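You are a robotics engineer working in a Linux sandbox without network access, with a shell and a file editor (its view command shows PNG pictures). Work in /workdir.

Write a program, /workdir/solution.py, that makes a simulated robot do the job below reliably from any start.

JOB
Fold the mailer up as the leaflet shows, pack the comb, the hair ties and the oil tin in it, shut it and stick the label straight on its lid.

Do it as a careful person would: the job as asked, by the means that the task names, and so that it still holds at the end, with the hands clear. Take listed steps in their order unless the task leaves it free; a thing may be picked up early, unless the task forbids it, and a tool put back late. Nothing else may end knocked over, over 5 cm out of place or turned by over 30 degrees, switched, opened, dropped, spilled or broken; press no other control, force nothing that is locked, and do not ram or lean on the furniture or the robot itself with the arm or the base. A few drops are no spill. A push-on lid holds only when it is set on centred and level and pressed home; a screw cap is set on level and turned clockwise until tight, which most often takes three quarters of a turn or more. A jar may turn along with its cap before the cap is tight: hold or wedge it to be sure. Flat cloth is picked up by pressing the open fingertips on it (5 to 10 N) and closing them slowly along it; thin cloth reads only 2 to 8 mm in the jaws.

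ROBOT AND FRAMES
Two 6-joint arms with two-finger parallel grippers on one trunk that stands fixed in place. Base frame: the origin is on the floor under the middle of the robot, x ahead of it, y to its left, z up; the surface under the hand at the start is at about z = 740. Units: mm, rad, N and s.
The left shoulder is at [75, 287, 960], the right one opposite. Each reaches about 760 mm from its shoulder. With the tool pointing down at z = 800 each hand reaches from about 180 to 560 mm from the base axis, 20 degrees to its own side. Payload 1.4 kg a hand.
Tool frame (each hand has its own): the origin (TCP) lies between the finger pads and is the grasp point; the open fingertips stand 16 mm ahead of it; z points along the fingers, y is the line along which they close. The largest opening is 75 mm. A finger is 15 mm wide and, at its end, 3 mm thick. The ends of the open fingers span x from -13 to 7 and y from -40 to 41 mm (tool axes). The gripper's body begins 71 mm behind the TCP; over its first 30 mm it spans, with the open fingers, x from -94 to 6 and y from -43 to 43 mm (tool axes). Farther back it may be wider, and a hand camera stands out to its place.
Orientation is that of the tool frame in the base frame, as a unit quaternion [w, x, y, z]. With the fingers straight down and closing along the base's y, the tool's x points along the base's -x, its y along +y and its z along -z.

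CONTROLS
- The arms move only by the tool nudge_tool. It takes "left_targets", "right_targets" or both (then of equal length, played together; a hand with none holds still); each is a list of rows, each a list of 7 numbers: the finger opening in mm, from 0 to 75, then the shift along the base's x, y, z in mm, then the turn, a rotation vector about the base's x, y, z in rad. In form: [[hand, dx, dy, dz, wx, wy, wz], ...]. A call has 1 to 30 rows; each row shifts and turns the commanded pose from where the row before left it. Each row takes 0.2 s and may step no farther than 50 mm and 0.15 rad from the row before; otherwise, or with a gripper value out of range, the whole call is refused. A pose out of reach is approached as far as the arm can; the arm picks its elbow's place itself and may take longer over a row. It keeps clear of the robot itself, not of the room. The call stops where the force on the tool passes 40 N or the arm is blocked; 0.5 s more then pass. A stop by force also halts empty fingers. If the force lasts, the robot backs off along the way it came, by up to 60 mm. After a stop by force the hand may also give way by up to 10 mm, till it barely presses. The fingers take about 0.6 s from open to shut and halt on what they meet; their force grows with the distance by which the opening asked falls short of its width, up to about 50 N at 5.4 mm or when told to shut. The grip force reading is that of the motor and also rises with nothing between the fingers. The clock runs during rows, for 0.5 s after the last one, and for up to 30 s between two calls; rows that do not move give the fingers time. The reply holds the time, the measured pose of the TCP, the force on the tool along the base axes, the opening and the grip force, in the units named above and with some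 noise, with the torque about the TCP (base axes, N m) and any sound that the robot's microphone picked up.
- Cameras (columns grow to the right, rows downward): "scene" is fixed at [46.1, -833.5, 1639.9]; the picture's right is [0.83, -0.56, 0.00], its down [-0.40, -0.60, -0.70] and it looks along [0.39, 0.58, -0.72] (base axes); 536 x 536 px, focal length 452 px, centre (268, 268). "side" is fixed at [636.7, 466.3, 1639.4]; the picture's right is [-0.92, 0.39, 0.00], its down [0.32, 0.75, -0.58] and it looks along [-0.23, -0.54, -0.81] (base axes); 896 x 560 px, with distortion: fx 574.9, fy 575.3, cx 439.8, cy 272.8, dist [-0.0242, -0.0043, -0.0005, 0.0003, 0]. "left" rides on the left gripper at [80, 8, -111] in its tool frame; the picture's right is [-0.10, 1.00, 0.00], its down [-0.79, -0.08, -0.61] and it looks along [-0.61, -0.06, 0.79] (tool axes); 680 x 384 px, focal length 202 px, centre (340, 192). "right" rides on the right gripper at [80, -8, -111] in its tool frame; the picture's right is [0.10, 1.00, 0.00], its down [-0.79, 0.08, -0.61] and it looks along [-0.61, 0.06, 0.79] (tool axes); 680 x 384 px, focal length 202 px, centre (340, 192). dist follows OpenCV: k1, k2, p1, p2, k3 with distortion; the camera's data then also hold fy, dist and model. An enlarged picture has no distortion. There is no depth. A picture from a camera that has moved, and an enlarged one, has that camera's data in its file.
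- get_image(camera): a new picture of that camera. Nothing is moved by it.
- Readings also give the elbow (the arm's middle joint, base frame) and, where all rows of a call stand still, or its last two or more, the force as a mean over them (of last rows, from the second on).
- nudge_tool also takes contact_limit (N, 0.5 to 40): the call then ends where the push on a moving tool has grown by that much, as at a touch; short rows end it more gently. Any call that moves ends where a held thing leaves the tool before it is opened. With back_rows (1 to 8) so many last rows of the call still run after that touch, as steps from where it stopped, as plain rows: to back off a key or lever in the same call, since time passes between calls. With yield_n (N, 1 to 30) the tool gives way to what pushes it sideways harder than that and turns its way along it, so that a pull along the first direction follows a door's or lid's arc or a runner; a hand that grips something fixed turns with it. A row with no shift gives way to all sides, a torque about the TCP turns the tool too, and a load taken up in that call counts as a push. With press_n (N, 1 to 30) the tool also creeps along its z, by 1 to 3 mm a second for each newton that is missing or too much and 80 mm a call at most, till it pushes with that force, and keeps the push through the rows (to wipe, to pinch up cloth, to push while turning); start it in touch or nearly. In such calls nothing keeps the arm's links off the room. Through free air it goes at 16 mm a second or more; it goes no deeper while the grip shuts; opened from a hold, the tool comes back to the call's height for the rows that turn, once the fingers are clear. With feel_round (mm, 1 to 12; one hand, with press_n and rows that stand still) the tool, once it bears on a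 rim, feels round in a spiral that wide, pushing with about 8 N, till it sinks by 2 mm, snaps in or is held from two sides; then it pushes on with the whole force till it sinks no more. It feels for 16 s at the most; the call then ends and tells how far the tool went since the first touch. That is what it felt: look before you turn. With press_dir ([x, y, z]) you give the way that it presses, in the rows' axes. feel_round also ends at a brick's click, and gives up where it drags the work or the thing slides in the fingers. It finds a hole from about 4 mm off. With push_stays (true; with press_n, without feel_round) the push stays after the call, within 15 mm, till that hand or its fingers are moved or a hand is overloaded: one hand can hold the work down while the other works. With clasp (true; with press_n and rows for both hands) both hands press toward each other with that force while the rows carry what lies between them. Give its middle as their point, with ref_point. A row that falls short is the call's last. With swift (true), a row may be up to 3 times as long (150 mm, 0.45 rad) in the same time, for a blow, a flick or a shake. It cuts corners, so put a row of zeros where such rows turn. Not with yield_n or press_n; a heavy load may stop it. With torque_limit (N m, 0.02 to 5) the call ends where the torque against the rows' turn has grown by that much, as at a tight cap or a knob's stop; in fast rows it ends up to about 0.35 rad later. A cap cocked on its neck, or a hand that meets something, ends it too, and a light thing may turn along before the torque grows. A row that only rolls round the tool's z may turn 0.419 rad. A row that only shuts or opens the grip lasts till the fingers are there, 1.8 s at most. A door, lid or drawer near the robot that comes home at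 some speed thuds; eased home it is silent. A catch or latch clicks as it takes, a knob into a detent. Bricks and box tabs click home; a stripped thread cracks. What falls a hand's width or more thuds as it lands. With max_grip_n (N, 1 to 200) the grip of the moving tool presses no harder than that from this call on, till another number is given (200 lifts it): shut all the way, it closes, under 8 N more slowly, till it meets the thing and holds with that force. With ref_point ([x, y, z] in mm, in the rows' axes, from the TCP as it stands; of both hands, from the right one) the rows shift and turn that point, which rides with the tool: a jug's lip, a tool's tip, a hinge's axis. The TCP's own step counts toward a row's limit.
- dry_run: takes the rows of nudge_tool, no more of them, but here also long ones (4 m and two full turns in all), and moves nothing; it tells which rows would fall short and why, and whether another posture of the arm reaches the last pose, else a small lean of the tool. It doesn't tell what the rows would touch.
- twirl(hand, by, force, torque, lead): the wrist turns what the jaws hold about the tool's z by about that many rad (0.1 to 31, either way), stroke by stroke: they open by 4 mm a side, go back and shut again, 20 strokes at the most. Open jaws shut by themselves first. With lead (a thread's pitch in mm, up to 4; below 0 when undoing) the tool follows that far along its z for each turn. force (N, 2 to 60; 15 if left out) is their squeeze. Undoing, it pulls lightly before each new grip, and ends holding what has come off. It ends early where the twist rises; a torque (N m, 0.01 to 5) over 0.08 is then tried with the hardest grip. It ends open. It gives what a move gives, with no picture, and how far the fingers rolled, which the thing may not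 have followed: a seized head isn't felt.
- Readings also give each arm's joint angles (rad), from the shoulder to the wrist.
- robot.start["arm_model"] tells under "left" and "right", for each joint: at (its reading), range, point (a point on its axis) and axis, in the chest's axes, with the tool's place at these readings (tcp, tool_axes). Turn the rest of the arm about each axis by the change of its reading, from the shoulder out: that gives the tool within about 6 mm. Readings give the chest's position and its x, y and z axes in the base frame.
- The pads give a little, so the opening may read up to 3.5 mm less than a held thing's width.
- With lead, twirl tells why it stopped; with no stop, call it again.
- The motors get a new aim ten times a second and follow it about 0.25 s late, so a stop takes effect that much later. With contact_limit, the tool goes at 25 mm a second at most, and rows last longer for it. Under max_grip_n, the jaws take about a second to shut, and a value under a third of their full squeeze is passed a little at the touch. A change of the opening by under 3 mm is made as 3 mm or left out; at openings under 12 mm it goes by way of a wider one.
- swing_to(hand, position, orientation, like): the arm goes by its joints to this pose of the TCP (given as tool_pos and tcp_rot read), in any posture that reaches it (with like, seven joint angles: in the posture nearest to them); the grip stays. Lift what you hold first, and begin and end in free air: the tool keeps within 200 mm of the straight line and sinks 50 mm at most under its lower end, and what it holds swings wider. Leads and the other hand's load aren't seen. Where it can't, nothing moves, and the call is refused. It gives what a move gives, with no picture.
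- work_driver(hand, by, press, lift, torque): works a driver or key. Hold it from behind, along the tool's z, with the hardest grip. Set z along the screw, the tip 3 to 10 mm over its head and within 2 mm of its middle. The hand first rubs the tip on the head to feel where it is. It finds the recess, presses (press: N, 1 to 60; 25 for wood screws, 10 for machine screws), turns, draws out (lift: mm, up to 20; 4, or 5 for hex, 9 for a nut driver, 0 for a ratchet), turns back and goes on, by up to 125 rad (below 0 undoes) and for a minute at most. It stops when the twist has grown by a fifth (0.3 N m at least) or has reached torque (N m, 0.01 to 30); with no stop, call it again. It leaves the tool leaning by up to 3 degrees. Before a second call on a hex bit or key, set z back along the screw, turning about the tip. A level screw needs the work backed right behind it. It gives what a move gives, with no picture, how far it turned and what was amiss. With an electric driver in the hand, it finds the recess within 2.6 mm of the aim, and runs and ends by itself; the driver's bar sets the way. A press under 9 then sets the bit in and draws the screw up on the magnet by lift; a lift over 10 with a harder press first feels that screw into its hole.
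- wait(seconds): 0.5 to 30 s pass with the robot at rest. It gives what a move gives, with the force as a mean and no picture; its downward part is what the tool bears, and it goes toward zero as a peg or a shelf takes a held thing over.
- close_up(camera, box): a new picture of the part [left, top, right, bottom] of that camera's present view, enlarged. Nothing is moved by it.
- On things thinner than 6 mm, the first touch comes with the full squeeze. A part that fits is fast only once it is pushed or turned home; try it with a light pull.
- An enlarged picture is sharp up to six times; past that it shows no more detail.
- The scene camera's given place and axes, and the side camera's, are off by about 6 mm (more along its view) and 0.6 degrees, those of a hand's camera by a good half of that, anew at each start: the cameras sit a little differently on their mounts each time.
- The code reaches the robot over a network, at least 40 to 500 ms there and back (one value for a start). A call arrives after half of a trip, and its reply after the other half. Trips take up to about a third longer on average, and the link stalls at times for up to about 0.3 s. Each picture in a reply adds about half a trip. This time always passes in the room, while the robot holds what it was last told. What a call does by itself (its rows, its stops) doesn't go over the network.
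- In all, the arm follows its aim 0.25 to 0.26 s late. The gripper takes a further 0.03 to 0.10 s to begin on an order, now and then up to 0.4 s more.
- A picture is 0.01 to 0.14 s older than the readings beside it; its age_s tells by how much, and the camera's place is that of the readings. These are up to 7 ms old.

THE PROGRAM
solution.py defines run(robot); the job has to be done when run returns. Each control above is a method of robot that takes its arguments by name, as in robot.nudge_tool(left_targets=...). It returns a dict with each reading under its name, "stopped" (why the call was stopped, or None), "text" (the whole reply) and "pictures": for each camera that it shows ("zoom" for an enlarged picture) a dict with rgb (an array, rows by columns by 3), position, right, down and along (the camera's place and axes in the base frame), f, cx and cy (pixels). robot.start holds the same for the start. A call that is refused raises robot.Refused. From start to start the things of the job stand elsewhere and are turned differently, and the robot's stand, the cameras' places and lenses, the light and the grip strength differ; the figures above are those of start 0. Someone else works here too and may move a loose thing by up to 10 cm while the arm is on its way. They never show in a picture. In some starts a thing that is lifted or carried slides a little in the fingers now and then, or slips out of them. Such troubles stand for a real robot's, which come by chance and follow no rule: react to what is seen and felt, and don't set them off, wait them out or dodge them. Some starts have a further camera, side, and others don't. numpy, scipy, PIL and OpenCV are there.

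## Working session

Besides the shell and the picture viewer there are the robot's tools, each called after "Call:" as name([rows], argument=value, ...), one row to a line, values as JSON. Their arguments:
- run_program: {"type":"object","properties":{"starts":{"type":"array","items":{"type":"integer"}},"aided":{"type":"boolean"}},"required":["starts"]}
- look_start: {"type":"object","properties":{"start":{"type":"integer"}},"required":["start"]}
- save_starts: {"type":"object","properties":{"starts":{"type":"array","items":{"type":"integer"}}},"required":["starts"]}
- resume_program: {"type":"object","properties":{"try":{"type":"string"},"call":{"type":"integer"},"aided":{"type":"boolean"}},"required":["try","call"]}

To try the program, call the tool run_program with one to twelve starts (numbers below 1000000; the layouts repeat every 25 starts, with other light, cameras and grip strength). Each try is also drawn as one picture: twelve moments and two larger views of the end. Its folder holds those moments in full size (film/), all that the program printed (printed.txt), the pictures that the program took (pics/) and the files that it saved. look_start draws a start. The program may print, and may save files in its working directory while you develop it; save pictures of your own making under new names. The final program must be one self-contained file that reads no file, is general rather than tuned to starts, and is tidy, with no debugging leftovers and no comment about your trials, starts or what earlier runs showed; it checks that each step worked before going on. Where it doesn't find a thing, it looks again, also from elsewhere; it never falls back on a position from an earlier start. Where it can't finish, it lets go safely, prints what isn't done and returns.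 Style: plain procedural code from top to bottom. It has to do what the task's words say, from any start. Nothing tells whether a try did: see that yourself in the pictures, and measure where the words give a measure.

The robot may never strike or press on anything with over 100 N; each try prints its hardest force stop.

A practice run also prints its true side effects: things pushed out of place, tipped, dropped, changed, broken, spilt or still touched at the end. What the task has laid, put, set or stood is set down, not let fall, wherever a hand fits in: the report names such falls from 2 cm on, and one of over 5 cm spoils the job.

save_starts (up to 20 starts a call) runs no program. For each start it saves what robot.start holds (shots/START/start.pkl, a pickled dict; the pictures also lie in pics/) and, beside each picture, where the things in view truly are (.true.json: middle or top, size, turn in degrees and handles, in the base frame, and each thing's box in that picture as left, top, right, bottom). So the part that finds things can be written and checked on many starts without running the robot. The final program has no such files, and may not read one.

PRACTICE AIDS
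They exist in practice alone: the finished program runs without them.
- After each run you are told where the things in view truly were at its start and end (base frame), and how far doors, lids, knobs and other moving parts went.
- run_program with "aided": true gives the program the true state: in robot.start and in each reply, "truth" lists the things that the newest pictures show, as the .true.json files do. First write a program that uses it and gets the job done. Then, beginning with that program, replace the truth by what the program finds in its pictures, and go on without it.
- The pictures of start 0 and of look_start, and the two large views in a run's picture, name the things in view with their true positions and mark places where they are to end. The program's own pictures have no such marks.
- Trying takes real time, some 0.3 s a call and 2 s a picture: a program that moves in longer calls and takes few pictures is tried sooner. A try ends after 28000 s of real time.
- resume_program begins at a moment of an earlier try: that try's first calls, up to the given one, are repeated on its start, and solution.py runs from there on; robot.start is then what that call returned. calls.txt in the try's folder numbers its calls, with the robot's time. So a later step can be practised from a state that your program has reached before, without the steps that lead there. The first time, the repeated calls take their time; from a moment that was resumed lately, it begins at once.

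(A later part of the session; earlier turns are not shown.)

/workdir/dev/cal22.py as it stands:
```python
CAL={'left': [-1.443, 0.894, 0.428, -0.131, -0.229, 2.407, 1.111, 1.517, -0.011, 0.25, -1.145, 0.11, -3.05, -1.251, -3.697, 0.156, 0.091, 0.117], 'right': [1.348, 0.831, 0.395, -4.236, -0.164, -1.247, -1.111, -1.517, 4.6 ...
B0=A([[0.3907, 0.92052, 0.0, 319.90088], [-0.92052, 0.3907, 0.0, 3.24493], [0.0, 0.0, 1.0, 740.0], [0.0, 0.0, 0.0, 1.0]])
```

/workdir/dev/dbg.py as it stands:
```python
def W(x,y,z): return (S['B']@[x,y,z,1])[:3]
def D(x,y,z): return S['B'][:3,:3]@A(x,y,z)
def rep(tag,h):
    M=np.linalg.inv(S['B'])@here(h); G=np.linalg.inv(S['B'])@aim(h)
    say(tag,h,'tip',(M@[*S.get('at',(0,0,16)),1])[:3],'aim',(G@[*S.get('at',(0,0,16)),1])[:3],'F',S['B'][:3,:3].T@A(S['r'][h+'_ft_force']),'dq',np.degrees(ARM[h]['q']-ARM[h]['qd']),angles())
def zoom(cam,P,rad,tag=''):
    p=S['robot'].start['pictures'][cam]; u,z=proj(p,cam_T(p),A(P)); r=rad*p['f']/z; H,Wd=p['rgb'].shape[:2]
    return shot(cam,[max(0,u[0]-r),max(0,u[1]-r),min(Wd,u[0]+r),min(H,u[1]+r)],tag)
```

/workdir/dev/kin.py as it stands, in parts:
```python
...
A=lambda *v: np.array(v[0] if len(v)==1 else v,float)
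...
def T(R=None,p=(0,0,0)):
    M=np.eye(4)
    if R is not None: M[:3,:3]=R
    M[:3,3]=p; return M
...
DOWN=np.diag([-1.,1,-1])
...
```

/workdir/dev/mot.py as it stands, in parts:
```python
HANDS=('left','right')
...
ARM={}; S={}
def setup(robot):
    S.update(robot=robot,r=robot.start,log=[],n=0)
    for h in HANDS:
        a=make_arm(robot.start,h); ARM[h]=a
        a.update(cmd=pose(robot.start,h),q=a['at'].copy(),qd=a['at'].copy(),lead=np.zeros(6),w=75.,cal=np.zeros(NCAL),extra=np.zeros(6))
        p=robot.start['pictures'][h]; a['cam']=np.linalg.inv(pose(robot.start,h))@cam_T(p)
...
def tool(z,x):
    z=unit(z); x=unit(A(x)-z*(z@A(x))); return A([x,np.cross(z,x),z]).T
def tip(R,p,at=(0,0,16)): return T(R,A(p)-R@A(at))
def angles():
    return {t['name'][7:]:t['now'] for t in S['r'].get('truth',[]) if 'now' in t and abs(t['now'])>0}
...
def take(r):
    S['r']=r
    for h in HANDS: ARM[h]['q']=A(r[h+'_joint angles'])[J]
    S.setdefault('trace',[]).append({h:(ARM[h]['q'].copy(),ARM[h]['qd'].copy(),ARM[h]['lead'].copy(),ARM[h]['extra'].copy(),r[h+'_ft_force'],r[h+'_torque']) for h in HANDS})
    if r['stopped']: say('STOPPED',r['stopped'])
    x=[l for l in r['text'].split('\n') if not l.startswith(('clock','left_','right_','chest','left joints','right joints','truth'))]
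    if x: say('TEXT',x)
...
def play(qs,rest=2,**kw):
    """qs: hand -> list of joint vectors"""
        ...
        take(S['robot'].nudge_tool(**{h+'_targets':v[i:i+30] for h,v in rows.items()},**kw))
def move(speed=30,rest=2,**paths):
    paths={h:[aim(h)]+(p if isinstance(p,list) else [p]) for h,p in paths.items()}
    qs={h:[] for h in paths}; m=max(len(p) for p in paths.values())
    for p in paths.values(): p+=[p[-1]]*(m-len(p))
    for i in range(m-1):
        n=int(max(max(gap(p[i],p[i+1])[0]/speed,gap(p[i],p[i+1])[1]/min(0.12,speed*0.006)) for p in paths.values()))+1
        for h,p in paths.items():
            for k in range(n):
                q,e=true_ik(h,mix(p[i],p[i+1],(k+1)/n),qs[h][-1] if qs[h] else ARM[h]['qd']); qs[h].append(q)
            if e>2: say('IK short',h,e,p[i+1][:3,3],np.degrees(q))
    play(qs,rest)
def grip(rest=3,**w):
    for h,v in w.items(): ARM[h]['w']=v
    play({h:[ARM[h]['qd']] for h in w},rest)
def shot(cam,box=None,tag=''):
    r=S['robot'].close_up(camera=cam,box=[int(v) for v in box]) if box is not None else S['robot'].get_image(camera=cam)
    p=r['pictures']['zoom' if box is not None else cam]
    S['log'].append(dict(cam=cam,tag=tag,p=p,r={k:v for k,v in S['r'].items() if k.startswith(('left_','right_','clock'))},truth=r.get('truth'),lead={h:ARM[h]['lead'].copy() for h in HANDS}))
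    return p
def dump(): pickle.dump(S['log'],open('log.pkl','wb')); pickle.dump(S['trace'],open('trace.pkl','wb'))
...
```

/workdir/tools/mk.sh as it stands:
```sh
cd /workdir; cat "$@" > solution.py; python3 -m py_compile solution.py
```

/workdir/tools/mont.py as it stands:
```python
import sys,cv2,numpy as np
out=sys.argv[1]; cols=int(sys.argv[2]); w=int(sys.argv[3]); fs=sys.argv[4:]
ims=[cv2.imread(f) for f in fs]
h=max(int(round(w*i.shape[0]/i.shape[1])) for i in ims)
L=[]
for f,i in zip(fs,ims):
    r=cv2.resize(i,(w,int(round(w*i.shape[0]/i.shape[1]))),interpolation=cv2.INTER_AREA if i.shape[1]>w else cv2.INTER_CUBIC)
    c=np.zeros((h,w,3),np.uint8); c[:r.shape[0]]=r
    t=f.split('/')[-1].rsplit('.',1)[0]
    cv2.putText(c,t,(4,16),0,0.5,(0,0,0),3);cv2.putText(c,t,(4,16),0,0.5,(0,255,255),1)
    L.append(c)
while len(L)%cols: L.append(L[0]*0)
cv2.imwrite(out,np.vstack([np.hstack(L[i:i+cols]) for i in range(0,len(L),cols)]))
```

Call:
run_program(starts=[22], aided=true)

```text
start 22: the program ran to its end; ended at 111 s after 40 calls; force stops 0; side effects: kit box is still touched; picture: runs/016_start22/film.png
truly, at the start (base frame, mm): mailer middle [313.0, -4.0, 741.0], turned -68.0 degrees; comb middle [619.0, 320.0, 748.0], turned 14.0 degrees; mailer inside top [317.0, -2.0, 743.0], turned -68.0 degrees; hair ties middle [435.0, 397.0, 748.0], turned 43.0 degrees; oil tin middle [360.0, 240.0, 749.0], turned -49.0 degrees; label middle [412.0, -304.0, 815.0], turned -96.0 degrees; mailer front wall middle [228.0, -37.0, 741.0], turned to 0.0 degrees (shut 90.0, open 0.0); mailer left inner wall middle [239.0, 184.0, 741.0], turned to 0.0 degrees (shut 90.0, open 0.0); mailer left back ear middle [352.0, 142.0, 741.0],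 turned to 0.0 degrees (shut 90.0, open 0.0); mailer left wall top middle [252.0, 152.0, 741.0], turned to 0.0 degrees (shut 90.0, open 0.0); mailer right front ear middle [274.0, -149.0, 741.0], turned to -0.0 degrees (shut 90.0, open 0.0); mailer left outer wall middle [265.0, 118.0, 741.0], turned to -0.0 degrees (shut 90.0, open 0.0); mailer left front ear middle [185.0, 76.0, 741.0], turned to -0.0 degrees (shut 90.0, open 0.0); mailer right outer wall middle [362.0, -125.0, 741.0], turned to -0.0 degrees (shut 90.0, open 0.0); mailer left lid wing middle [442.0, 167.0, 741.0], turned to 0.0 degrees (shut 90.0, open 0.0); mailer back wall middle [399.0, 30.0, 741.0], turned to -0.0 degrees (shut 90.0, open 0.0)
truly, at the end (base frame, mm): mailer middle [317.0, -8.0, 741.0], turned -68.0 degrees; comb middle [619.0, 320.0, 748.0], turned 14.0 degrees; mailer inside top [320.0, -6.0, 743.0], turned -68.0 degrees; hair ties middle [435.0, 397.0, 748.0], turned 43.0 degrees; oil tin middle [360.0, 240.0, 749.0], turned -49.0 degrees; label middle [412.0, -304.0, 815.0], turned -96.0 degrees; mailer right back ear middle [445.0, -87.0, 742.0], turned to -0.0 degrees (shut 90.0, open 0.0); mailer left outer wall middle [268.0, 114.0, 742.0], turned to 0.1 degrees (shut 90.0, open 0.0); mailer right wall top middle [378.0, -163.0, 742.0], turned to -0.0 degrees (shut 90.0, open 0.0); mailer right outer wall middle [365.0, -129.0, 742.0], turned to 0.0 degrees (shut 90.0, open 0.0); mailer left wall top middle [255.0, 147.0, 742.0], turned to -0.0 degrees (shut 90.0, open 0.0); mailer left back ear middle [355.0, 138.0, 742.0], turned to 0.0 degrees (shut 90.0, open 0.0); mailer right inner wall middle [391.0, -195.0, 742.0], turned to -0.0 degrees (shut 90.0, open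 0.0); mailer left front ear middle [188.0, 72.0, 742.0], turned to 0.0 degrees (shut 90.0, open 0.0); mailer right lid wing middle [527.0, -44.0, 742.0], turned to -0.0 degrees (shut 90.0, open 0.0); mailer back wall middle [402.0, 26.0, 741.0], turned to 0.0 degrees (shut 90.0, open 0.0)
truly, parts that move: mailer front wall turns from 90 (shut) to 0 (open) degrees: 0 at the start, 0 to 0 on the way, 0 at the end; mailer left inner wall turns from 90 (shut) to 0 (open) degrees: 0 at the start, 0 to 0 on the way, -0 at the end; mailer left back ear turns from 90 (shut) to 0 (open) degrees: 0 at the start, 0 to 0 on the way, 0 at the end; mailer left wall top turns from 90 (shut) to 0 (open) degrees: 0 at the start, 0 to 0 on the way, -0 at the end; mailer right front ear turns from 90 (shut) to 0 (open) degrees: -0 at the start, -0 to -0 on the way, -0 at the end; mailer left outer wall turns from 90 (shut) to 0 (open) degrees: -0 at the start, -0 to 0.1 on the way, 0.1 at the end; mailer left front ear turns from 90 (shut) to 0 (open) degrees: -0 at the start, -0 to -0 on the way, 0 at the end; mailer right outer wall turns from 90 (shut) to 0 (open) degrees: -0 at the start, -0 to -0 on the way, 0 at the end
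```

```bash
cd /workdir; cat $(ls -d runs/* | tail -1)/out.txt | cut -c1-260
```

```text
8 hold left tip [-69.9  -0.1   2.5] aim [-70.1   0.  -18. ] F [-9.7 -2.5 29.5] dq [ 0.2 -4.5 -0.5  4.8  0.4  0.4] {}
12 down right tip [158.5  83.1  -1.6] aim [158.   84.9  -4. ] F [0.9 0.5 5.3] dq [-0.  -0.2 -0.2  0.8  0.1  0.1] {}
14 push right tip [149.2  85.5  -0.6] aim [125.9  84.9  -2. ] F [4.8 1.1 1.3] dq [-1.5 -0.2 -0.4  0.8  3.4 -1.2] {}
17 lift right tip [149.5  85.2   4. ] aim [126.  85.   6.] F [ 5.2 -0.9 -1.1] dq [-1.5  0.3 -0.4  0.6  3.5 -1.2] {'right back ear': 3.7}
19 lift right tip [149.   85.4  10.7] aim [126.  85.  14.] F [ 4.2 -0.6 -2.2] dq [-1.4  0.6 -0.8  0.7  3.5 -1.2] {'right back ear': 11.8}
21 lift right tip [122.7  84.6  22.4] aim [124.  85.  22.] F [-0.2  0.4 -1.8] dq [ 0.2  0.2 -0.4  0.5 -0.  -0.1] {}
23 lift right tip [120.9  84.8  29.6] aim [120.  85.  30.] F [-0.2  0.2 -1.8] dq [-0.1  0.4 -0.6  0.5 -0.  -0. ] {}
25 lift right tip [114.4  85.   30.3] aim [113.9  84.9  30. ] F [ 1.3  0.1 -0.9] dq [-0.1  0.3 -0.6  0.6  0.   0.2] {}
26 bend right tip [109.6  85.   32.1] aim [109.9  84.9  32. ] F [ 0.5  0.1 -1.9] dq [ 0.   0.3 -0.7  0.6  0.   0.1] {}
28 free right tip [153.3  84.   32.2] aim [152.  85.  32.] F [-0.1 -0.3 -0.8] dq [-0.1  0.5 -0.8  1.   0.1  0.2] {}
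34 bend right tip [99.5 83.2 34.5] aim [99.9 84.9 35. ] F [ 1.1 -0.9 -0.3] dq [ 0.1 -0.4  0.9 -0.5  0.   0.1] {}
36 free right tip [152.4  85.2  37.5] aim [152.  85.  35.] F [-0.2 -0.8 -1.1] dq [-0.   0.  -0.6  0.7  0.1  0.2] {}
43 bend right tip [89.6 84.2 35.6] aim [89.9 84.9 35. ] F [ 0.5 -1.1 -0.6] dq [-0.  -0.2  0.2  0.  -0.1 -0.1] {}
45 free right tip [153.2  83.9  35.4] aim [152.  85.  35.] F [ 0.   0.1 -1.5] dq [-0.1  0.2 -0.4  0.6  0.1  0.2] {}
52 bend right tip [80.  84.5 31.1] aim [80. 85. 30.] F [ 0.2 -0.2 -1.5] dq [-0.1  0.  -0.2  0.4 -0.2  0.1] {'left outer wall': 0.1}
54 free right tip [151.4  84.1  30.9] aim [152.  85.  30.] F [ 0.3 -1.  -0.7] dq [ 0.1 -0.  -0.2  0.4  0.1  0.3] {'left outer wall': 0.1}
61 bend right tip [68.7 84.8 26. ] aim [70. 85. 25.] F [ 0.4 -2.9 -0.7] dq [ 0.1 -0.2  0.2 -0.1 -0.1  0.4] {'left outer wall': 0.1}
64 free right tip [154.3  83.6  27.2] aim [152.  85.  25.] F [-0.1 -3.1 -1.4] dq [-0.3 -0.2 -0.2  0.7  0.1  0.1] {'left outer wall': 0.1}
71 bend right tip [62.9 83.6 14.4] aim [62. 85. 15.] F [ 0.9 -5.4  0.6] dq [-0.1  0.   0.1  0.2 -0.1  0.2] {'left outer wall': 0.1}
74 free right tip [151.5  83.2  15.5] aim [152.  85.  15.] F [-1.  -1.6 -0.4] dq [ 0.1 -0.  -0.   0.5  0.1  0.3] {'left outer wall': 0.1}
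90 wait right tip [152.7  84.9  10.6] aim [152.  85.  10.] F [-0.  -0.3  1.4] dq [-0.1 -0.2  0.2 -0.1  0.1 -0.1] {'left outer wall': 0.1}
100 wait right tip [152.7  84.2   9.5] aim [152.  85.  10.] F [-0.6 -1.2  0.6] dq [-0.1 -0.1  0.3 -0.1  0.1 -0.1] {'left outer wall': 0.1}
111 wait right tip [153.6  83.4   8.3] aim [152.  85.  10.] F [ 0.5 -0.8  0.6] dq [-0.2  0.   0.4 -0.2  0.1 -0.1] {'left outer wall': 0.1}
```

```bash
cd /workdir; cat > dev/e5.py <<'E'
def run(robot):
    setup(robot); S['B']=B0
    for h in HANDS: ARM[h]['cal']=A(CAL[h]); ARM[h]['w']=0
    Rl=tool(D(0.45,0,-1),D(-1,0,0))
    ARM['right']['w']=w=30
    def P(x,z,tilt=30):
        R=tool(D(-np.sin(np.radians(tilt)),0,-np.cos(np.radians(tilt))),D(0,-1,0))
        S['at']=(0,np.sign(R[:,1]@D(1,0,0))*w/2,16)
        return tip(R,W(x,88,z),S['at'])
    move(left=tip(Rl,W(-70,0,40)),right=P(165,50),rest=4)
    move(speed=10,left=tip(Rl,W(-70,0,8))); move(speed=5,left=tip(Rl,W(-70,0,-10))); rep('hold','left')
    move(speed=10,right=P(162,15))
    move(speed=8,right=P(160,-3)); rep('down','right')
    move(speed=4,right=P(128,-2)); rep('push','right')
    zoom('scene',W(150,90,10),40)
    for th in range(4,70,5):
        c,s=np.cos(np.radians(th)),np.sin(np.radians(th))
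        move(speed=3,rest=0,right=P(95+55*c-20,1.5+55*s-3*s)); rep('lift','right')
        if th in(9,19,29): zoom('scene',W(150,90,10),40)
    for x,z in ((100,35),(88,35),(78,30),(68,25),(60,15)):
        move(speed=10,right=P(170,z)); rep('free','right')
        move(speed=10,right=P(165,5));  move(speed=10,right=P(125,14))
        move(speed=5,right=P(x,z)); rep('bend','right')
    move(speed=10,right=P(150,10))
    zoom('scene',W(120,90,20),120)
    for k in range(3): take(robot.wait(seconds=10)); rep('wait','right')
    dump()
E
sh tools/mk.sh dev/kin.py dev/vis0.py dev/mot.py dev/cal22.py dev/dbg.py dev/e5.py
```

```text
(no output)
```

Call:
run_program(starts=[22], aided=true)

```text
start 22: the program ran to its end; ended at 117 s after 49 calls; force stops 0; side effects: kit box is still touched; picture: runs/017_start22/film.png
truly, at the start (base frame, mm): mailer middle [313.0, -4.0, 741.0], turned -68.0 degrees; comb middle [619.0, 320.0, 748.0], turned 14.0 degrees; mailer inside top [317.0, -2.0, 743.0], turned -68.0 degrees; hair ties middle [435.0, 397.0, 748.0], turned 43.0 degrees; oil tin middle [360.0, 240.0, 749.0], turned -49.0 degrees; label middle [412.0, -304.0, 815.0], turned -96.0 degrees; mailer front wall middle [228.0, -37.0, 741.0], turned to 0.0 degrees (shut 90.0, open 0.0); mailer left inner wall middle [239.0, 184.0, 741.0], turned to 0.0 degrees (shut 90.0, open 0.0); mailer left back ear middle [352.0, 142.0, 741.0], turned to 0.0 degrees (shut 90.0, open 0.0); mailer left wall top middle [252.0, 152.0, 741.0], turned to 0.0 degrees (shut 90.0, open 0.0); mailer right front ear middle [274.0, -149.0, 741.0], turned to -0.0 degrees (shut 90.0, open 0.0); mailer left outer wall middle [265.0, 118.0, 741.0], turned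 to -0.0 degrees (shut 90.0, open 0.0); mailer left front ear middle [185.0, 76.0, 741.0], turned to -0.0 degrees (shut 90.0, open 0.0); mailer right outer wall middle [362.0, -125.0, 741.0], turned to -0.0 degrees (shut 90.0, open 0.0); mailer left lid wing middle [442.0, 167.0, 741.0], turned to 0.0 degrees (shut 90.0, open 0.0); mailer back wall middle [399.0, 30.0, 741.0], turned to -0.0 degrees (shut 90.0, open 0.0)
truly, at the end (base frame, mm): mailer middle [316.0, -7.0, 741.0], turned -68.0 degrees; comb middle [619.0, 320.0, 748.0], turned 14.0 degrees; mailer inside top [319.0, -5.0, 743.0], turned -68.0 degrees; hair ties middle [435.0, 397.0, 748.0], turned 43.0 degrees; oil tin middle [360.0, 240.0, 749.0], turned -49.0 degrees; label middle [412.0, -304.0, 815.0], turned -96.0 degrees; mailer right back ear middle [444.0, -86.0, 742.0], turned to 0.9 degrees (shut 90.0, open 0.0); mailer left outer wall middle [267.0, 115.0, 742.0], turned to 0.0 degrees (shut 90.0, open 0.0); mailer left wall top middle [254.0, 149.0, 742.0], turned to -0.0 degrees (shut 90.0, open 0.0); mailer right outer wall middle [364.0, -128.0, 741.0], turned to -0.0 degrees (shut 90.0, open 0.0); mailer right wall top middle [377.0, -162.0, 741.0], turned to -0.0 degrees (shut 90.0, open 0.0); mailer left back ear middle [355.0, 139.0, 742.0], turned to 0.0 degrees (shut 90.0, open 0.0); mailer right lid wing middle [526.0, -43.0, 742.0], turned to -0.0 degrees (shut 90.0, open 0.0); mailer left front ear middle [187.0, 73.0, 742.0], turned to 0.0 degrees (shut 90.0, open 0.0); mailer right inner wall middle [390.0, -194.0, 742.0], turned to -0.0 degrees (shut 90.0, open 0.0); mailer back wall middle [401.0, 27.0, 741.0], turned to 0.0 degrees (shut 90.0, open 0.0)
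truly, parts that move: mailer front wall turns from 90 (shut) to 0 (open) degrees: 0 at the start, 0 to 0 on the way, 0 at the end; mailer left inner wall turns from 90 (shut) to 0 (open) degrees: 0 at the start, 0 to 0 on the way, -0 at the end; mailer left back ear turns from 90 (shut) to 0 (open) degrees: 0 at the start, 0 to 0 on the way, 0 at the end; mailer left wall top turns from 90 (shut) to 0 (open) degrees: 0 at the start, 0 to 0 on the way, -0 at the end; mailer right front ear turns from 90 (shut) to 0 (open) degrees: -0 at the start, -0 to -0 on the way, -0 at the end; mailer left outer wall turns from 90 (shut) to 0 (open) degrees: -0 at the start, -0 to -0 on the way, 0 at the end; mailer left front ear turns from 90 (shut) to 0 (open) degrees: -0 at the start, -0 to -0 on the way, 0 at the end; mailer right outer wall turns from 90 (shut) to 0 (open) degrees: -0 at the start, -0 to -0 on the way, -0 at the end
```

```bash
cd /workdir; d=$(ls -d runs/* | tail -1); cat $d/out.txt | cut -c1-260; python3 tools/mont.py view/a.png 3 400 $d/pics/*zoom.png
```

```text
8 hold left tip [-68.9 -15.1   3.9] aim [-70.1 -15.  -10. ] F [-6.5 -1.4 20.6] dq [ 0.2 -2.8 -0.7  3.5  0.3  0.4] {}
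11 down right tip [161.   87.5   0.3] aim [160.   87.9  -3. ] F [2.1 0.8 5.4] dq [-0.1 -0.3 -0.3  0.7  0.2 -0.1] {}
14 push right tip [147.7  90.8   1.4] aim [127.9  87.9  -2. ] F [5.6 3.3 0.5] dq [-1.6 -0.2 -1.1  1.3  2.3 -0.8] {}
16 lift right tip [147.8  90.8   2.6] aim [129.9  88.    5.1] F [ 3.5  0.  -1.5] dq [-1.4  0.5 -1.1  0.5  2.3 -0.6] {'right back ear': 1.3}
17 lift right tip [130.   93.2  14.5] aim [129.3  88.    9.6] F [-0.2  0.3 -1.1] dq [ 0.2 -0.3 -1.   0.3  0.6 -0.3] {'right back ear': 1.0}
18 lift right tip [128.2  88.4  15.7] aim [128.3  88.   14.1] F [-0.  -0.5 -1.6] dq [ 0.2  0.2 -0.9  0.9  0.5  0.1] {'right back ear': 1.0}
20 lift right tip [127.2  89.2  18.9] aim [127.   88.   18.4] F [-0.3  1.  -0.7] dq [ 0.1  0.3 -0.9  0.6  0.5  0.2] {'right back ear': 1.0}
21 lift right tip [125.5  88.3  22. ] aim [125.2  88.   22.7] F [-0.1 -1.  -1.5] dq [ 0.1  0.5 -0.8  0.6  0.5  0.3] {'right back ear': 1.0}
22 lift right tip [123.1  88.5  26.6] aim [123.1  88.   26.7] F [-0.3  0.1 -0.7] dq [ 0.2  0.4 -0.8  0.6  0.5  0.3] {'right back ear': 1.0}
24 lift right tip [121.1  88.5  30.9] aim [120.6  88.   30.6] F [ 0.2 -0.8 -0.8] dq [ 0.1  0.3 -0.8  0.6  0.5  0.3] {'right back ear': 1.0}
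25 lift right tip [117.7  90.   36.6] aim [117.7  88.   34.2] F [ 0.6  1.1 -0.9] dq [ 0.2 -0.  -0.7  0.4  0.5  0.3] {'right back ear': 1.0}
26 lift right tip [114.4  91.2  40.6] aim [114.5  88.   37.6] F [ 1.   1.2 -1.8] dq [ 0.2 -0.1 -0.7  0.2  0.5  0.3] {'right back ear': 1.0}
27 lift right tip [111.6  90.8  43.7] aim [111.   88.   40.8] F [-0.4  1.7 -1. ] dq [ 0.1 -0.2 -0.6  0.1  0.5  0.2] {'right back ear': 1.0}
28 lift right tip [106.7  88.7  44.6] aim [107.3  88.   43.6] F [ 0.3  2.5 -1.7] dq [ 0.2  0.2 -0.6  0.5  0.3 -0. ] {'right back ear': 1.0}
29 lift right tip [103.1  89.7  48.8] aim [103.3  88.   46.1] F [ 0.8  3.4 -0.9] dq [ 0.1 -0.1 -0.5  0.3  0.3  0.2] {'right back ear': 1.0}
30 lift right tip [99.2 88.9 49.5] aim [99.  88.  48.3] F [ 0.8  1.9 -1.3] dq [ 0.1  0.2 -0.7  0.5  0.3  0.1] {'right back ear': 0.9}
31 lift right tip [94.8 88.5 49.6] aim [94.6 87.9 50.1] F [ 0.9  1.3 -1.1] dq [ 0.1  0.4 -0.7  0.5  0.3 -0. ] {'right back ear': 0.9}
34 free right tip [170.4  86.5  34.9] aim [170.  88.  35.] F [-1.5 -5.7  0. ] dq [ 0.   0.1 -0.2  0.5  0.3 -0. ] {'right back ear': 0.9}
40 bend right tip [99.4 86.  34.8] aim [99.9 87.9 35. ] F [-0.3  2.  -1.5] dq [ 0.1  0.1 -0.1  0.4  0.2  0.2] {'right back ear': 0.9}
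43 free right tip [170.   87.3  34.9] aim [170.  88.  35.] F [-1.1 -5.3  0.6] dq [ 0.   0.1 -0.1  0.2  0.1  0.3] {'right back ear': 0.9}
50 bend right tip [87.  88.9 34.1] aim [87.9 87.9 35. ] F [ 0.2  4.4 -0.6] dq [ 0.1  0.3 -0.3 -0.1  0.   0.3] {'right back ear': 0.9}
53 free right tip [169.9  87.3  29.4] aim [170.  88.  30.] F [-1.7 -4.6  0.8] dq [ 0.   0.2 -0.2  0.3  0.1  0.4] {'right back ear': 0.9}
60 bend right tip [77.7 88.8 29.6] aim [78. 88. 30.] F [ 0.4  4.6 -0.2] dq [ 0.   0.4 -0.6  0.3 -0.   0.1] {'right back ear': 0.9}
63 free right tip [170.   87.8  24.7] aim [170.  88.  25.] F [-1.8 -5.5  1.3] dq [ 0.   0.2 -0.2  0.2  0.1  0.2] {'right back ear': 0.9}
71 bend right tip [68.3 88.5 23.2] aim [68. 88. 25.] F [ 0.6  5.  -2.2] dq [-0.   0.4 -0.3 -0.   0.1 -0. ] {'right back ear': 0.9}
74 free right tip [169.5  87.7  13.7] aim [170.  88.  15.] F [-2.  -5.5  0.1] dq [ 0.1  0.4 -0.5  0.3  0.1  0.3] {'right back ear': 0.9}
81 bend right tip [58.  88.2 14.8] aim [60. 88. 15.] F [ 0.3  5.8 -0.8] dq [ 0.1  0.1 -0.  -0.2 -0.2  0.4] {'right back ear': 0.9}
95 wait right tip [150.9  88.8   9.3] aim [150.  88.  10.] F [-1.6 -3.   0.1] dq [-0.1  0.4 -0.6  0.2  0.   0.3] {'right back ear': 0.9}
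106 wait right tip [151.   89.4   9. ] aim [150.  88.  10.] F [-0.3 -3.6  0.9] dq [-0.1  0.5 -0.8  0.2  0.   0.3] {'right back ear': 0.9}
117 wait right tip [151.   89.6   8.5] aim [150.  88.  10.] F [ 0.  -2.   0.5] dq [-0.1  0.6 -0.9  0.2  0.   0.3] {'right back ear': 0.9}
```

View /workdir/view/a.png

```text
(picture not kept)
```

```bash
cd /workdir
python3 - <<'E'
s=open('dev/mot.py').read()
s=s.replace("def move(speed=30,rest=2,**paths):","def move(speed=30,rest=2,kw={},**paths):").replace("    play(qs,rest)\n","    play(qs,rest,**kw)\n")
s=s.replace("def grip(rest=3,**w):","def grip(rest=3,kw={},**w):").replace("play({h:[ARM[h]['qd']] for h in w},rest)","play({h:[ARM[h]['qd']] for h in w},rest,**kw)")
open('dev/mot.py','w').write(s)
s=open('dev/dbg.py').read()
s=s.replace(",angles())",",'w',S['r'][h+'_width'],S['r'][h+'_finger_force'],angles())")
open('dev/dbg.py','w').write(s)
E
cat > dev/e5.py <<'E'
def run(robot):
    setup(robot); S['B']=B0; h='right'
    for k in HANDS: ARM[k]['cal']=A(CAL[k])
    def P(x,z,lean,w):
        R=tool(D(np.sin(np.radians(lean)),0,-np.cos(np.radians(lean))),D(0,-1,0))
        S['at']=(0,-np.sign(R[:,1]@D(1,0,0))*w/2,16)
        return tip(R,W(x,86,z),S['at'])
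    ARM[h]['w']=70
    move(left=T(DOWN,(300,400,950)),right=P(86,40,-3,70),rest=4)
    move(speed=6,right=P(86,-14,-3,70)); rep('down',h)
    shot(h,(230,100,450,240))
    grip(rest=8,kw=dict(max_grip_n=8),right=0); rep('shut',h)
    shot(h,(230,100,450,240))
    w=S['r'][h+'_width']; x=86+(70-w)/2
    for lean in (0,4,8,12,16,20,25,30,35,40,45):
        move(speed=5,rest=1,right=P(x,-14,lean,w)); rep('lift %d'%lean,h)
        if lean in(8,20,30,45): shot(h,(230,100,450,240))
    grip(rest=5,right=75); rep('open',h)
    move(speed=10,right=P(x,60,45,w)); rep('up',h)
    for k in range(2): take(robot.wait(seconds=10)); rep('wait','right')
    dump()
E
sh tools/mk.sh dev/kin.py dev/vis0.py dev/mot.py dev/cal22.py dev/dbg.py dev/e5.py
```

```text
(no output)
```

Call:
run_program(starts=[22], aided=true)

```text
start 22: the program ran to its end; ended at 63 s after 24 calls; force stops 0; side effects: none; picture: runs/018_start22/film.png
truly, at the start (base frame, mm): mailer middle [313.0, -4.0, 741.0], turned -68.0 degrees; comb middle [619.0, 320.0, 748.0], turned 14.0 degrees; mailer inside top [317.0, -2.0, 743.0], turned -68.0 degrees; hair ties middle [435.0, 397.0, 748.0], turned 43.0 degrees; oil tin middle [360.0, 240.0, 749.0], turned -49.0 degrees; label middle [412.0, -304.0, 815.0], turned -96.0 degrees; mailer front wall middle [228.0, -37.0, 741.0], turned to 0.0 degrees (shut 90.0, open 0.0); mailer left inner wall middle [239.0, 184.0, 741.0], turned to 0.0 degrees (shut 90.0, open 0.0); mailer left back ear middle [352.0, 142.0, 741.0], turned to 0.0 degrees (shut 90.0, open 0.0); mailer left wall top middle [252.0, 152.0, 741.0], turned to 0.0 degrees (shut 90.0, open 0.0); mailer right front ear middle [274.0, -149.0, 741.0], turned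 to -0.0 degrees (shut 90.0, open 0.0); mailer left outer wall middle [265.0, 118.0, 741.0], turned to -0.0 degrees (shut 90.0, open 0.0); mailer left front ear middle [185.0, 76.0, 741.0], turned to -0.0 degrees (shut 90.0, open 0.0); mailer right outer wall middle [362.0, -125.0, 741.0], turned to -0.0 degrees (shut 90.0, open 0.0); mailer left lid wing middle [442.0, 167.0, 741.0], turned to 0.0 degrees (shut 90.0, open 0.0); mailer back wall middle [399.0, 30.0, 741.0], turned to -0.0 degrees (shut 90.0, open 0.0)
truly, at the end (base frame, mm): mailer middle [325.0, 3.0, 742.0], turned -64.0 degrees; comb middle [619.0, 320.0, 748.0], turned 14.0 degrees; mailer inside top [329.0, 5.0, 743.0], turned -64.0 degrees; hair ties middle [435.0, 397.0, 748.0], turned 43.0 degrees; oil tin middle [360.0, 240.0, 749.0], turned -49.0 degrees; label middle [412.0, -304.0, 815.0], turned -96.0 degrees; mailer right back ear middle [460.0, -66.0, 745.0], turned to 6.6 degrees (shut 90.0, open 0.0); mailer right lid wing middle [537.0, -16.0, 742.0], turned to 0.1 degrees (shut 90.0, open 0.0); mailer back wall middle [407.0, 43.0, 741.0], turned to -0.0 degrees (shut 90.0, open 0.0); mailer right outer wall middle [383.0, -115.0, 742.0], turned to -0.0 degrees (shut 90.0, open 0.0); mailer right wall top middle [399.0, -147.0, 741.0], turned to 0.0 degrees (shut 90.0, open 0.0); mailer lid middle [488.0, 83.0, 742.0], turned to 0.0 degrees (shut 90.0, open 0.0); mailer right inner wall middle [414.0, -178.0, 741.0], turned to 0.0 degrees (shut 90.0, open 0.0); mailer tuck flap middle [565.0, 121.0, 742.0], turned to 0.0 degrees (shut 90.0, open 0.0); mailer right front ear middle [298.0, -146.0, 742.0], turned to 0.0 degrees (shut 90.0, open 0.0); mailer front wall middle [243.0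, -37.0, 742.0], turned to -0.0 degrees (shut 90.0, open 0.0)
truly, parts that move: mailer front wall turns from 90 (shut) to 0 (open) degrees: 0 at the start, 0 to 0 on the way, -0 at the end; mailer left inner wall turns from 90 (shut) to 0 (open) degrees: 0 at the start, 0 to 0 on the way, 0 at the end; mailer left back ear turns from 90 (shut) to 0 (open) degrees: 0 at the start, 0 to 0 on the way, 0 at the end; mailer left wall top turns from 90 (shut) to 0 (open) degrees: 0 at the start, 0 to 0 on the way, 0 at the end; mailer right front ear turns from 90 (shut) to 0 (open) degrees: -0 at the start, -0 to -0 on the way, 0 at the end; mailer left outer wall turns from 90 (shut) to 0 (open) degrees: -0 at the start, -0 to -0 on the way, -0 at the end; mailer left front ear turns from 90 (shut) to 0 (open) degrees: -0 at the start, -0 to -0 on the way, -0 at the end; mailer right outer wall turns from 90 (shut) to 0 (open) degrees: -0 at the start, -0 to 0.2 on the way, -0 at the end
```

```bash
cd /workdir; d=$(ls -d runs/* | tail -1); cat $d/out.txt | cut -c1-260; python3 tools/mont.py view/a.png 3 480 $d/pics/*zoom.png
```

```text
6 down right tip [85.4 84.8  1.9] aim [ 86.1  85.9 -14. ] F [ 0.1 -2.3  9.1] dq [ 0.1 -1.8 -0.2  2.2  0.  -0. ] w 70.0 0.1 {}
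14 shut right tip [87.4 85.1  2.1] aim [ 86.1  85.9 -14. ] F [ 1.2 -2.   9.3] dq [-0.2 -1.8 -0.3  2.3 -0.1 -0.2] w 54.7 5.6 {'right outer wall': 0.1, 'right lid wing': 0.1}
16 lift 0 right tip [95.1 85.1  0.9] aim [ 93.7  86.  -14. ] F [ 1.7 -4.9  6.8] dq [-0.3 -1.7 -0.2  2.  -0.3 -0.3] w 54.7 4.8 {'right back ear': 2.6, 'right outer wall': 0.1, 'right lid wing': 0.1}
18 lift 4 right tip [95.9 86.1  2. ] aim [ 93.7  86.  -14. ] F [ 2.  -5.4  7.6] dq [-0.3 -1.6 -0.6  2.3  0.1 -0.3] w 49.1 6.5 {'right back ear': 7.0, 'right outer wall': 0.2, 'right lid wing': 0.1}
19 lift 8 right tip [96.4 86.4  2.4] aim [ 93.7  86.  -14. ] F [ 1.6 -5.5  6.2] dq [-0.2 -1.5 -0.9  2.5  0.3 -0.2] w 49.1 5.8 {'right back ear': 11.1, 'right outer wall': 0.2, 'right lid wing': 0.1}
21 lift 12 right tip [96.1 86.7  2.8] aim [ 93.7  86.  -14. ] F [ 1.1 -4.8  6.5] dq [-0.3 -1.2 -1.5  2.9  0.  -0.3] w 49.1 5.7 {'right back ear': 15.0, 'right outer wall': 0.2, 'right lid wing': 0.1}
23 lift 16 right tip [95.4 86.6  3. ] aim [ 93.7  86.  -14. ] F [ 2.5 -4.6  7.2] dq [-0.  -1.5 -1.   2.5  0.5 -0.2] w 49.1 5.8 {'right back ear': 19.3, 'right outer wall': 0.2, 'right lid wing': 0.1}
24 lift 20 right tip [95.6 86.7  2.7] aim [ 93.7  86.  -14. ] F [ 2.  -4.4  6.6] dq [-0.  -2.   0.1  1.6  0.6 -0.2] w 49.1 5.5 {'right back ear': 23.3, 'right outer wall': 0.2, 'right lid wing': 0.1}
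26 lift 25 right tip [94.9 86.5  3.5] aim [ 93.7  86.  -14. ] F [ 1.9 -5.6  6. ] dq [ 0.1 -1.6 -0.7  2.3  0.6 -0.2] w 49.1 5.8 {'right back ear': 28.3, 'right outer wall': 0.2, 'right lid wing': 0.1}
28 lift 30 right tip [95.3 86.8  3.1] aim [ 93.7  86.  -14. ] F [ 0.6 -5.8  5.9] dq [ 0.2 -1.3 -1.   2.4  1.1 -0.2] w 49.1 6.0 {'right back ear': 33.6, 'right outer wall': 0.2, 'right lid wing': 0.1}
28 IK short right 8.2 [440.8 -61.5 754.8] [ 40.4  84.2  24.6  85.7 122.5  23.8]
31 lift 35 right tip [93.6 93.2 -4. ] aim [ 91.7  92.2 -16.1] F [-2.2  1.8  2.2] dq [ 0.3 -0.2 -1.8  2.3  1.6 -0. ] w 26.3 0.1 {'right back ear': 1.0, 'right lid wing': 0.1}
31 IK short right 9.1 [439.8 -59.2 755.8] [ 41.9  91.1  12.4  85.7 126.7  26.9]
33 lift 40 right tip [ 88.2 106.8 -13.8] aim [ 81.4 119.7 -27.1] F [ 0.7 -3.9  5.1] dq [ 0.3 -4.2  6.9  0.7  1.4 -0.5] w 0.0 43.8 {'right lid wing': 0.1}
33 IK short right 70.7 [438.8 -56.7 756.7] [ 43.3  82.9  30.4  80.  130.9  30.2]
35 lift 45 right tip [ 93.7 100.5 -14.7] aim [ 87.4 103.  -23. ] F [ 3.2 -5.6  3.9] dq [ 0.2  0.  -0.8  2.2  2.1 -0.4] w 0.0 43.8 {'right lid wing': 0.1}
38 open right tip [117.6  95.8  10.7] aim [ 87.4 103.  -23. ] F [0.3 0.5 9.5] dq [-0.2 -1.  -0.8  6.9  8.3 -1.7] w 74.2 0.0 {'right lid wing': 0.1}
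38 IK short right 110.8 [438.8 -56.7 830.7] [ 43.2  74.   30.6  80.9 131.1  30.1]
42 up right tip [ 80.4 133.8  51.6] aim [ 77.6 129.8  48.4] F [-0.9  1.5 -0.9] dq [-0.3 -0.8  0.9 -1.1  0.5  0.2] w 75.1 0.1 {'right back ear': 6.6, 'right lid wing': 0.1}
52 wait right tip [ 80.1 134.4  53.5] aim [ 77.6 129.8  48.4] F [-1.8  2.2 -1.7] dq [-0.3 -1.   0.9 -1.1  0.5  0.2] w 75.1 0.0 {'right back ear': 6.6, 'right lid wing': 0.1}
63 wait right tip [ 79.8 135.2  54.4] aim [ 77.6 129.8  48.4] F [-1.6  1.6 -0.6] dq [-0.3 -1.1  0.9 -1.2  0.5  0.2] w 75.1 0.1 {'right back ear': 6.6, 'right lid wing': 0.1}
```

View /workdir/view/a.png

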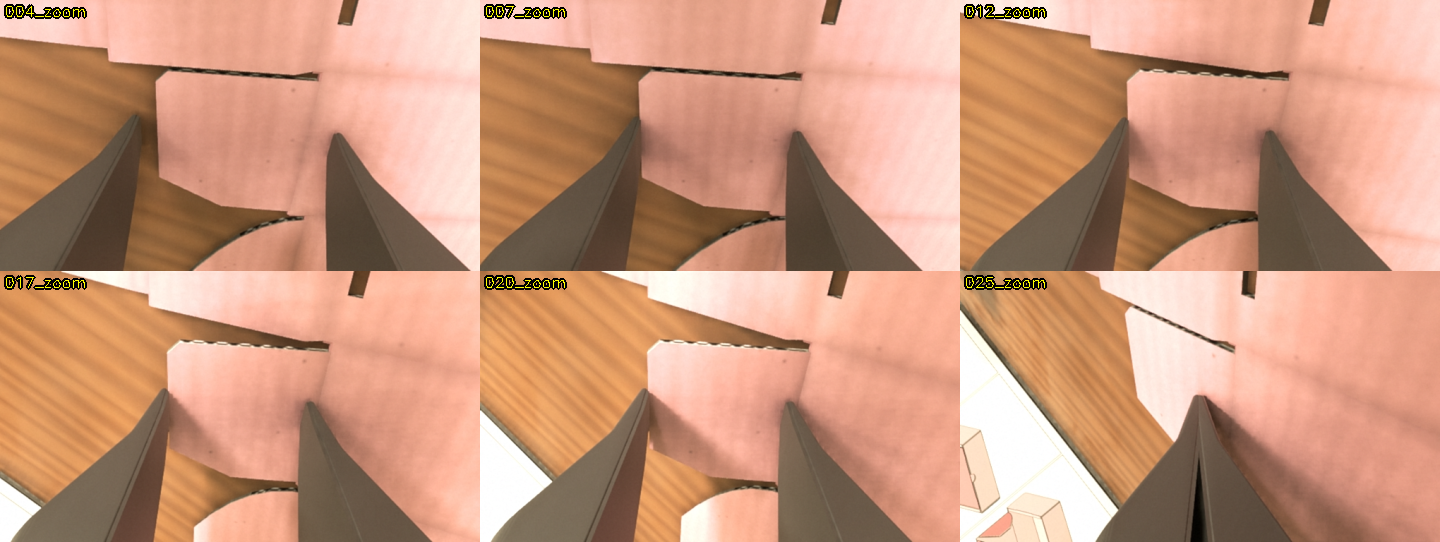

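```bash
cd /workdir
cat > dev/e5.py <<'E'
def run(robot):
    setup(robot); S['B']=B0; h='right'
    for k in HANDS: ARM[k]['cal']=A(CAL[k])
    def P(x,z,lean,w):
        R=tool(D(np.sin(np.radians(lean)),0,-np.cos(np.radians(lean))),D(0,-1,0))
        S['at']=(0,-np.sign(R[:,1]@D(1,0,0))*w/2,16)
        return tip(R,W(x,86,z),S['at'])
    ARM[h]['w']=70
    move(left=T(DOWN,(300,400,950)),right=P(86,40,-3,70),rest=4)
    move(speed=6,right=P(86,-14,-3,70)); rep('down',h)
    grip(rest=8,kw=dict(max_grip_n=8),right=0); rep('shut',h)
    w=S['r'][h+'_width']; x=86+(70-w)/2
    move(speed=8,rest=1,right=[P(x,-14,l,w) for l in (0,5,10,15,20,25)]); rep('lift',h)
    move(speed=8,rest=1,right=P(x,3,25,w)); rep('unload',h)
    grip(rest=5,right=75); rep('open',h)
    move(speed=10,right=P(x,60,25,w)); rep('up',h)
    take(robot.wait(seconds=10)); rep('wait','right')
    ARM[h]['w']=0; ARM['left']['w']=0
    Rl=tool(D(0.45,0,-1),D(-1,0,0))
    move(left=tip(Rl,W(-70,0,40)),right=P(175,50,-45,0),rest=4)
    move(speed=10,left=tip(Rl,W(-70,0,8))); move(speed=5,left=tip(Rl,W(-70,0,-10)))
    move(speed=10,right=P(165,2,-45,0)); move(speed=6,right=P(140,2,-45,0)); rep('under',h)
    for th in (30,45,60,75,90,105,120,135,150,165):
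        c,s=np.cos(np.radians(th)),np.sin(np.radians(th))
        Q=lambda t: P(95+40*np.cos(np.radians(t))+3*np.sin(np.radians(t)),1.5+40*np.sin(np.radians(t))-3*np.cos(np.radians(t)),-45,0)
        move(speed=8,right=[Q(t) for t in range(max(10,th-40),th+1,5)]); rep('bend',h)
        move(speed=8,right=[Q(t) for t in range(th,max(5,th-50),-5)]); rep('free',h)
    move(speed=10,right=P(165,20,-45,0)); rep('free',h)
    for k in range(3): take(robot.wait(seconds=20)); rep('wait','right')
    dump()
E
sh tools/mk.sh dev/kin.py dev/vis0.py dev/mot.py dev/cal22.py dev/dbg.py dev/e5.py
```

```text
(no output)
```

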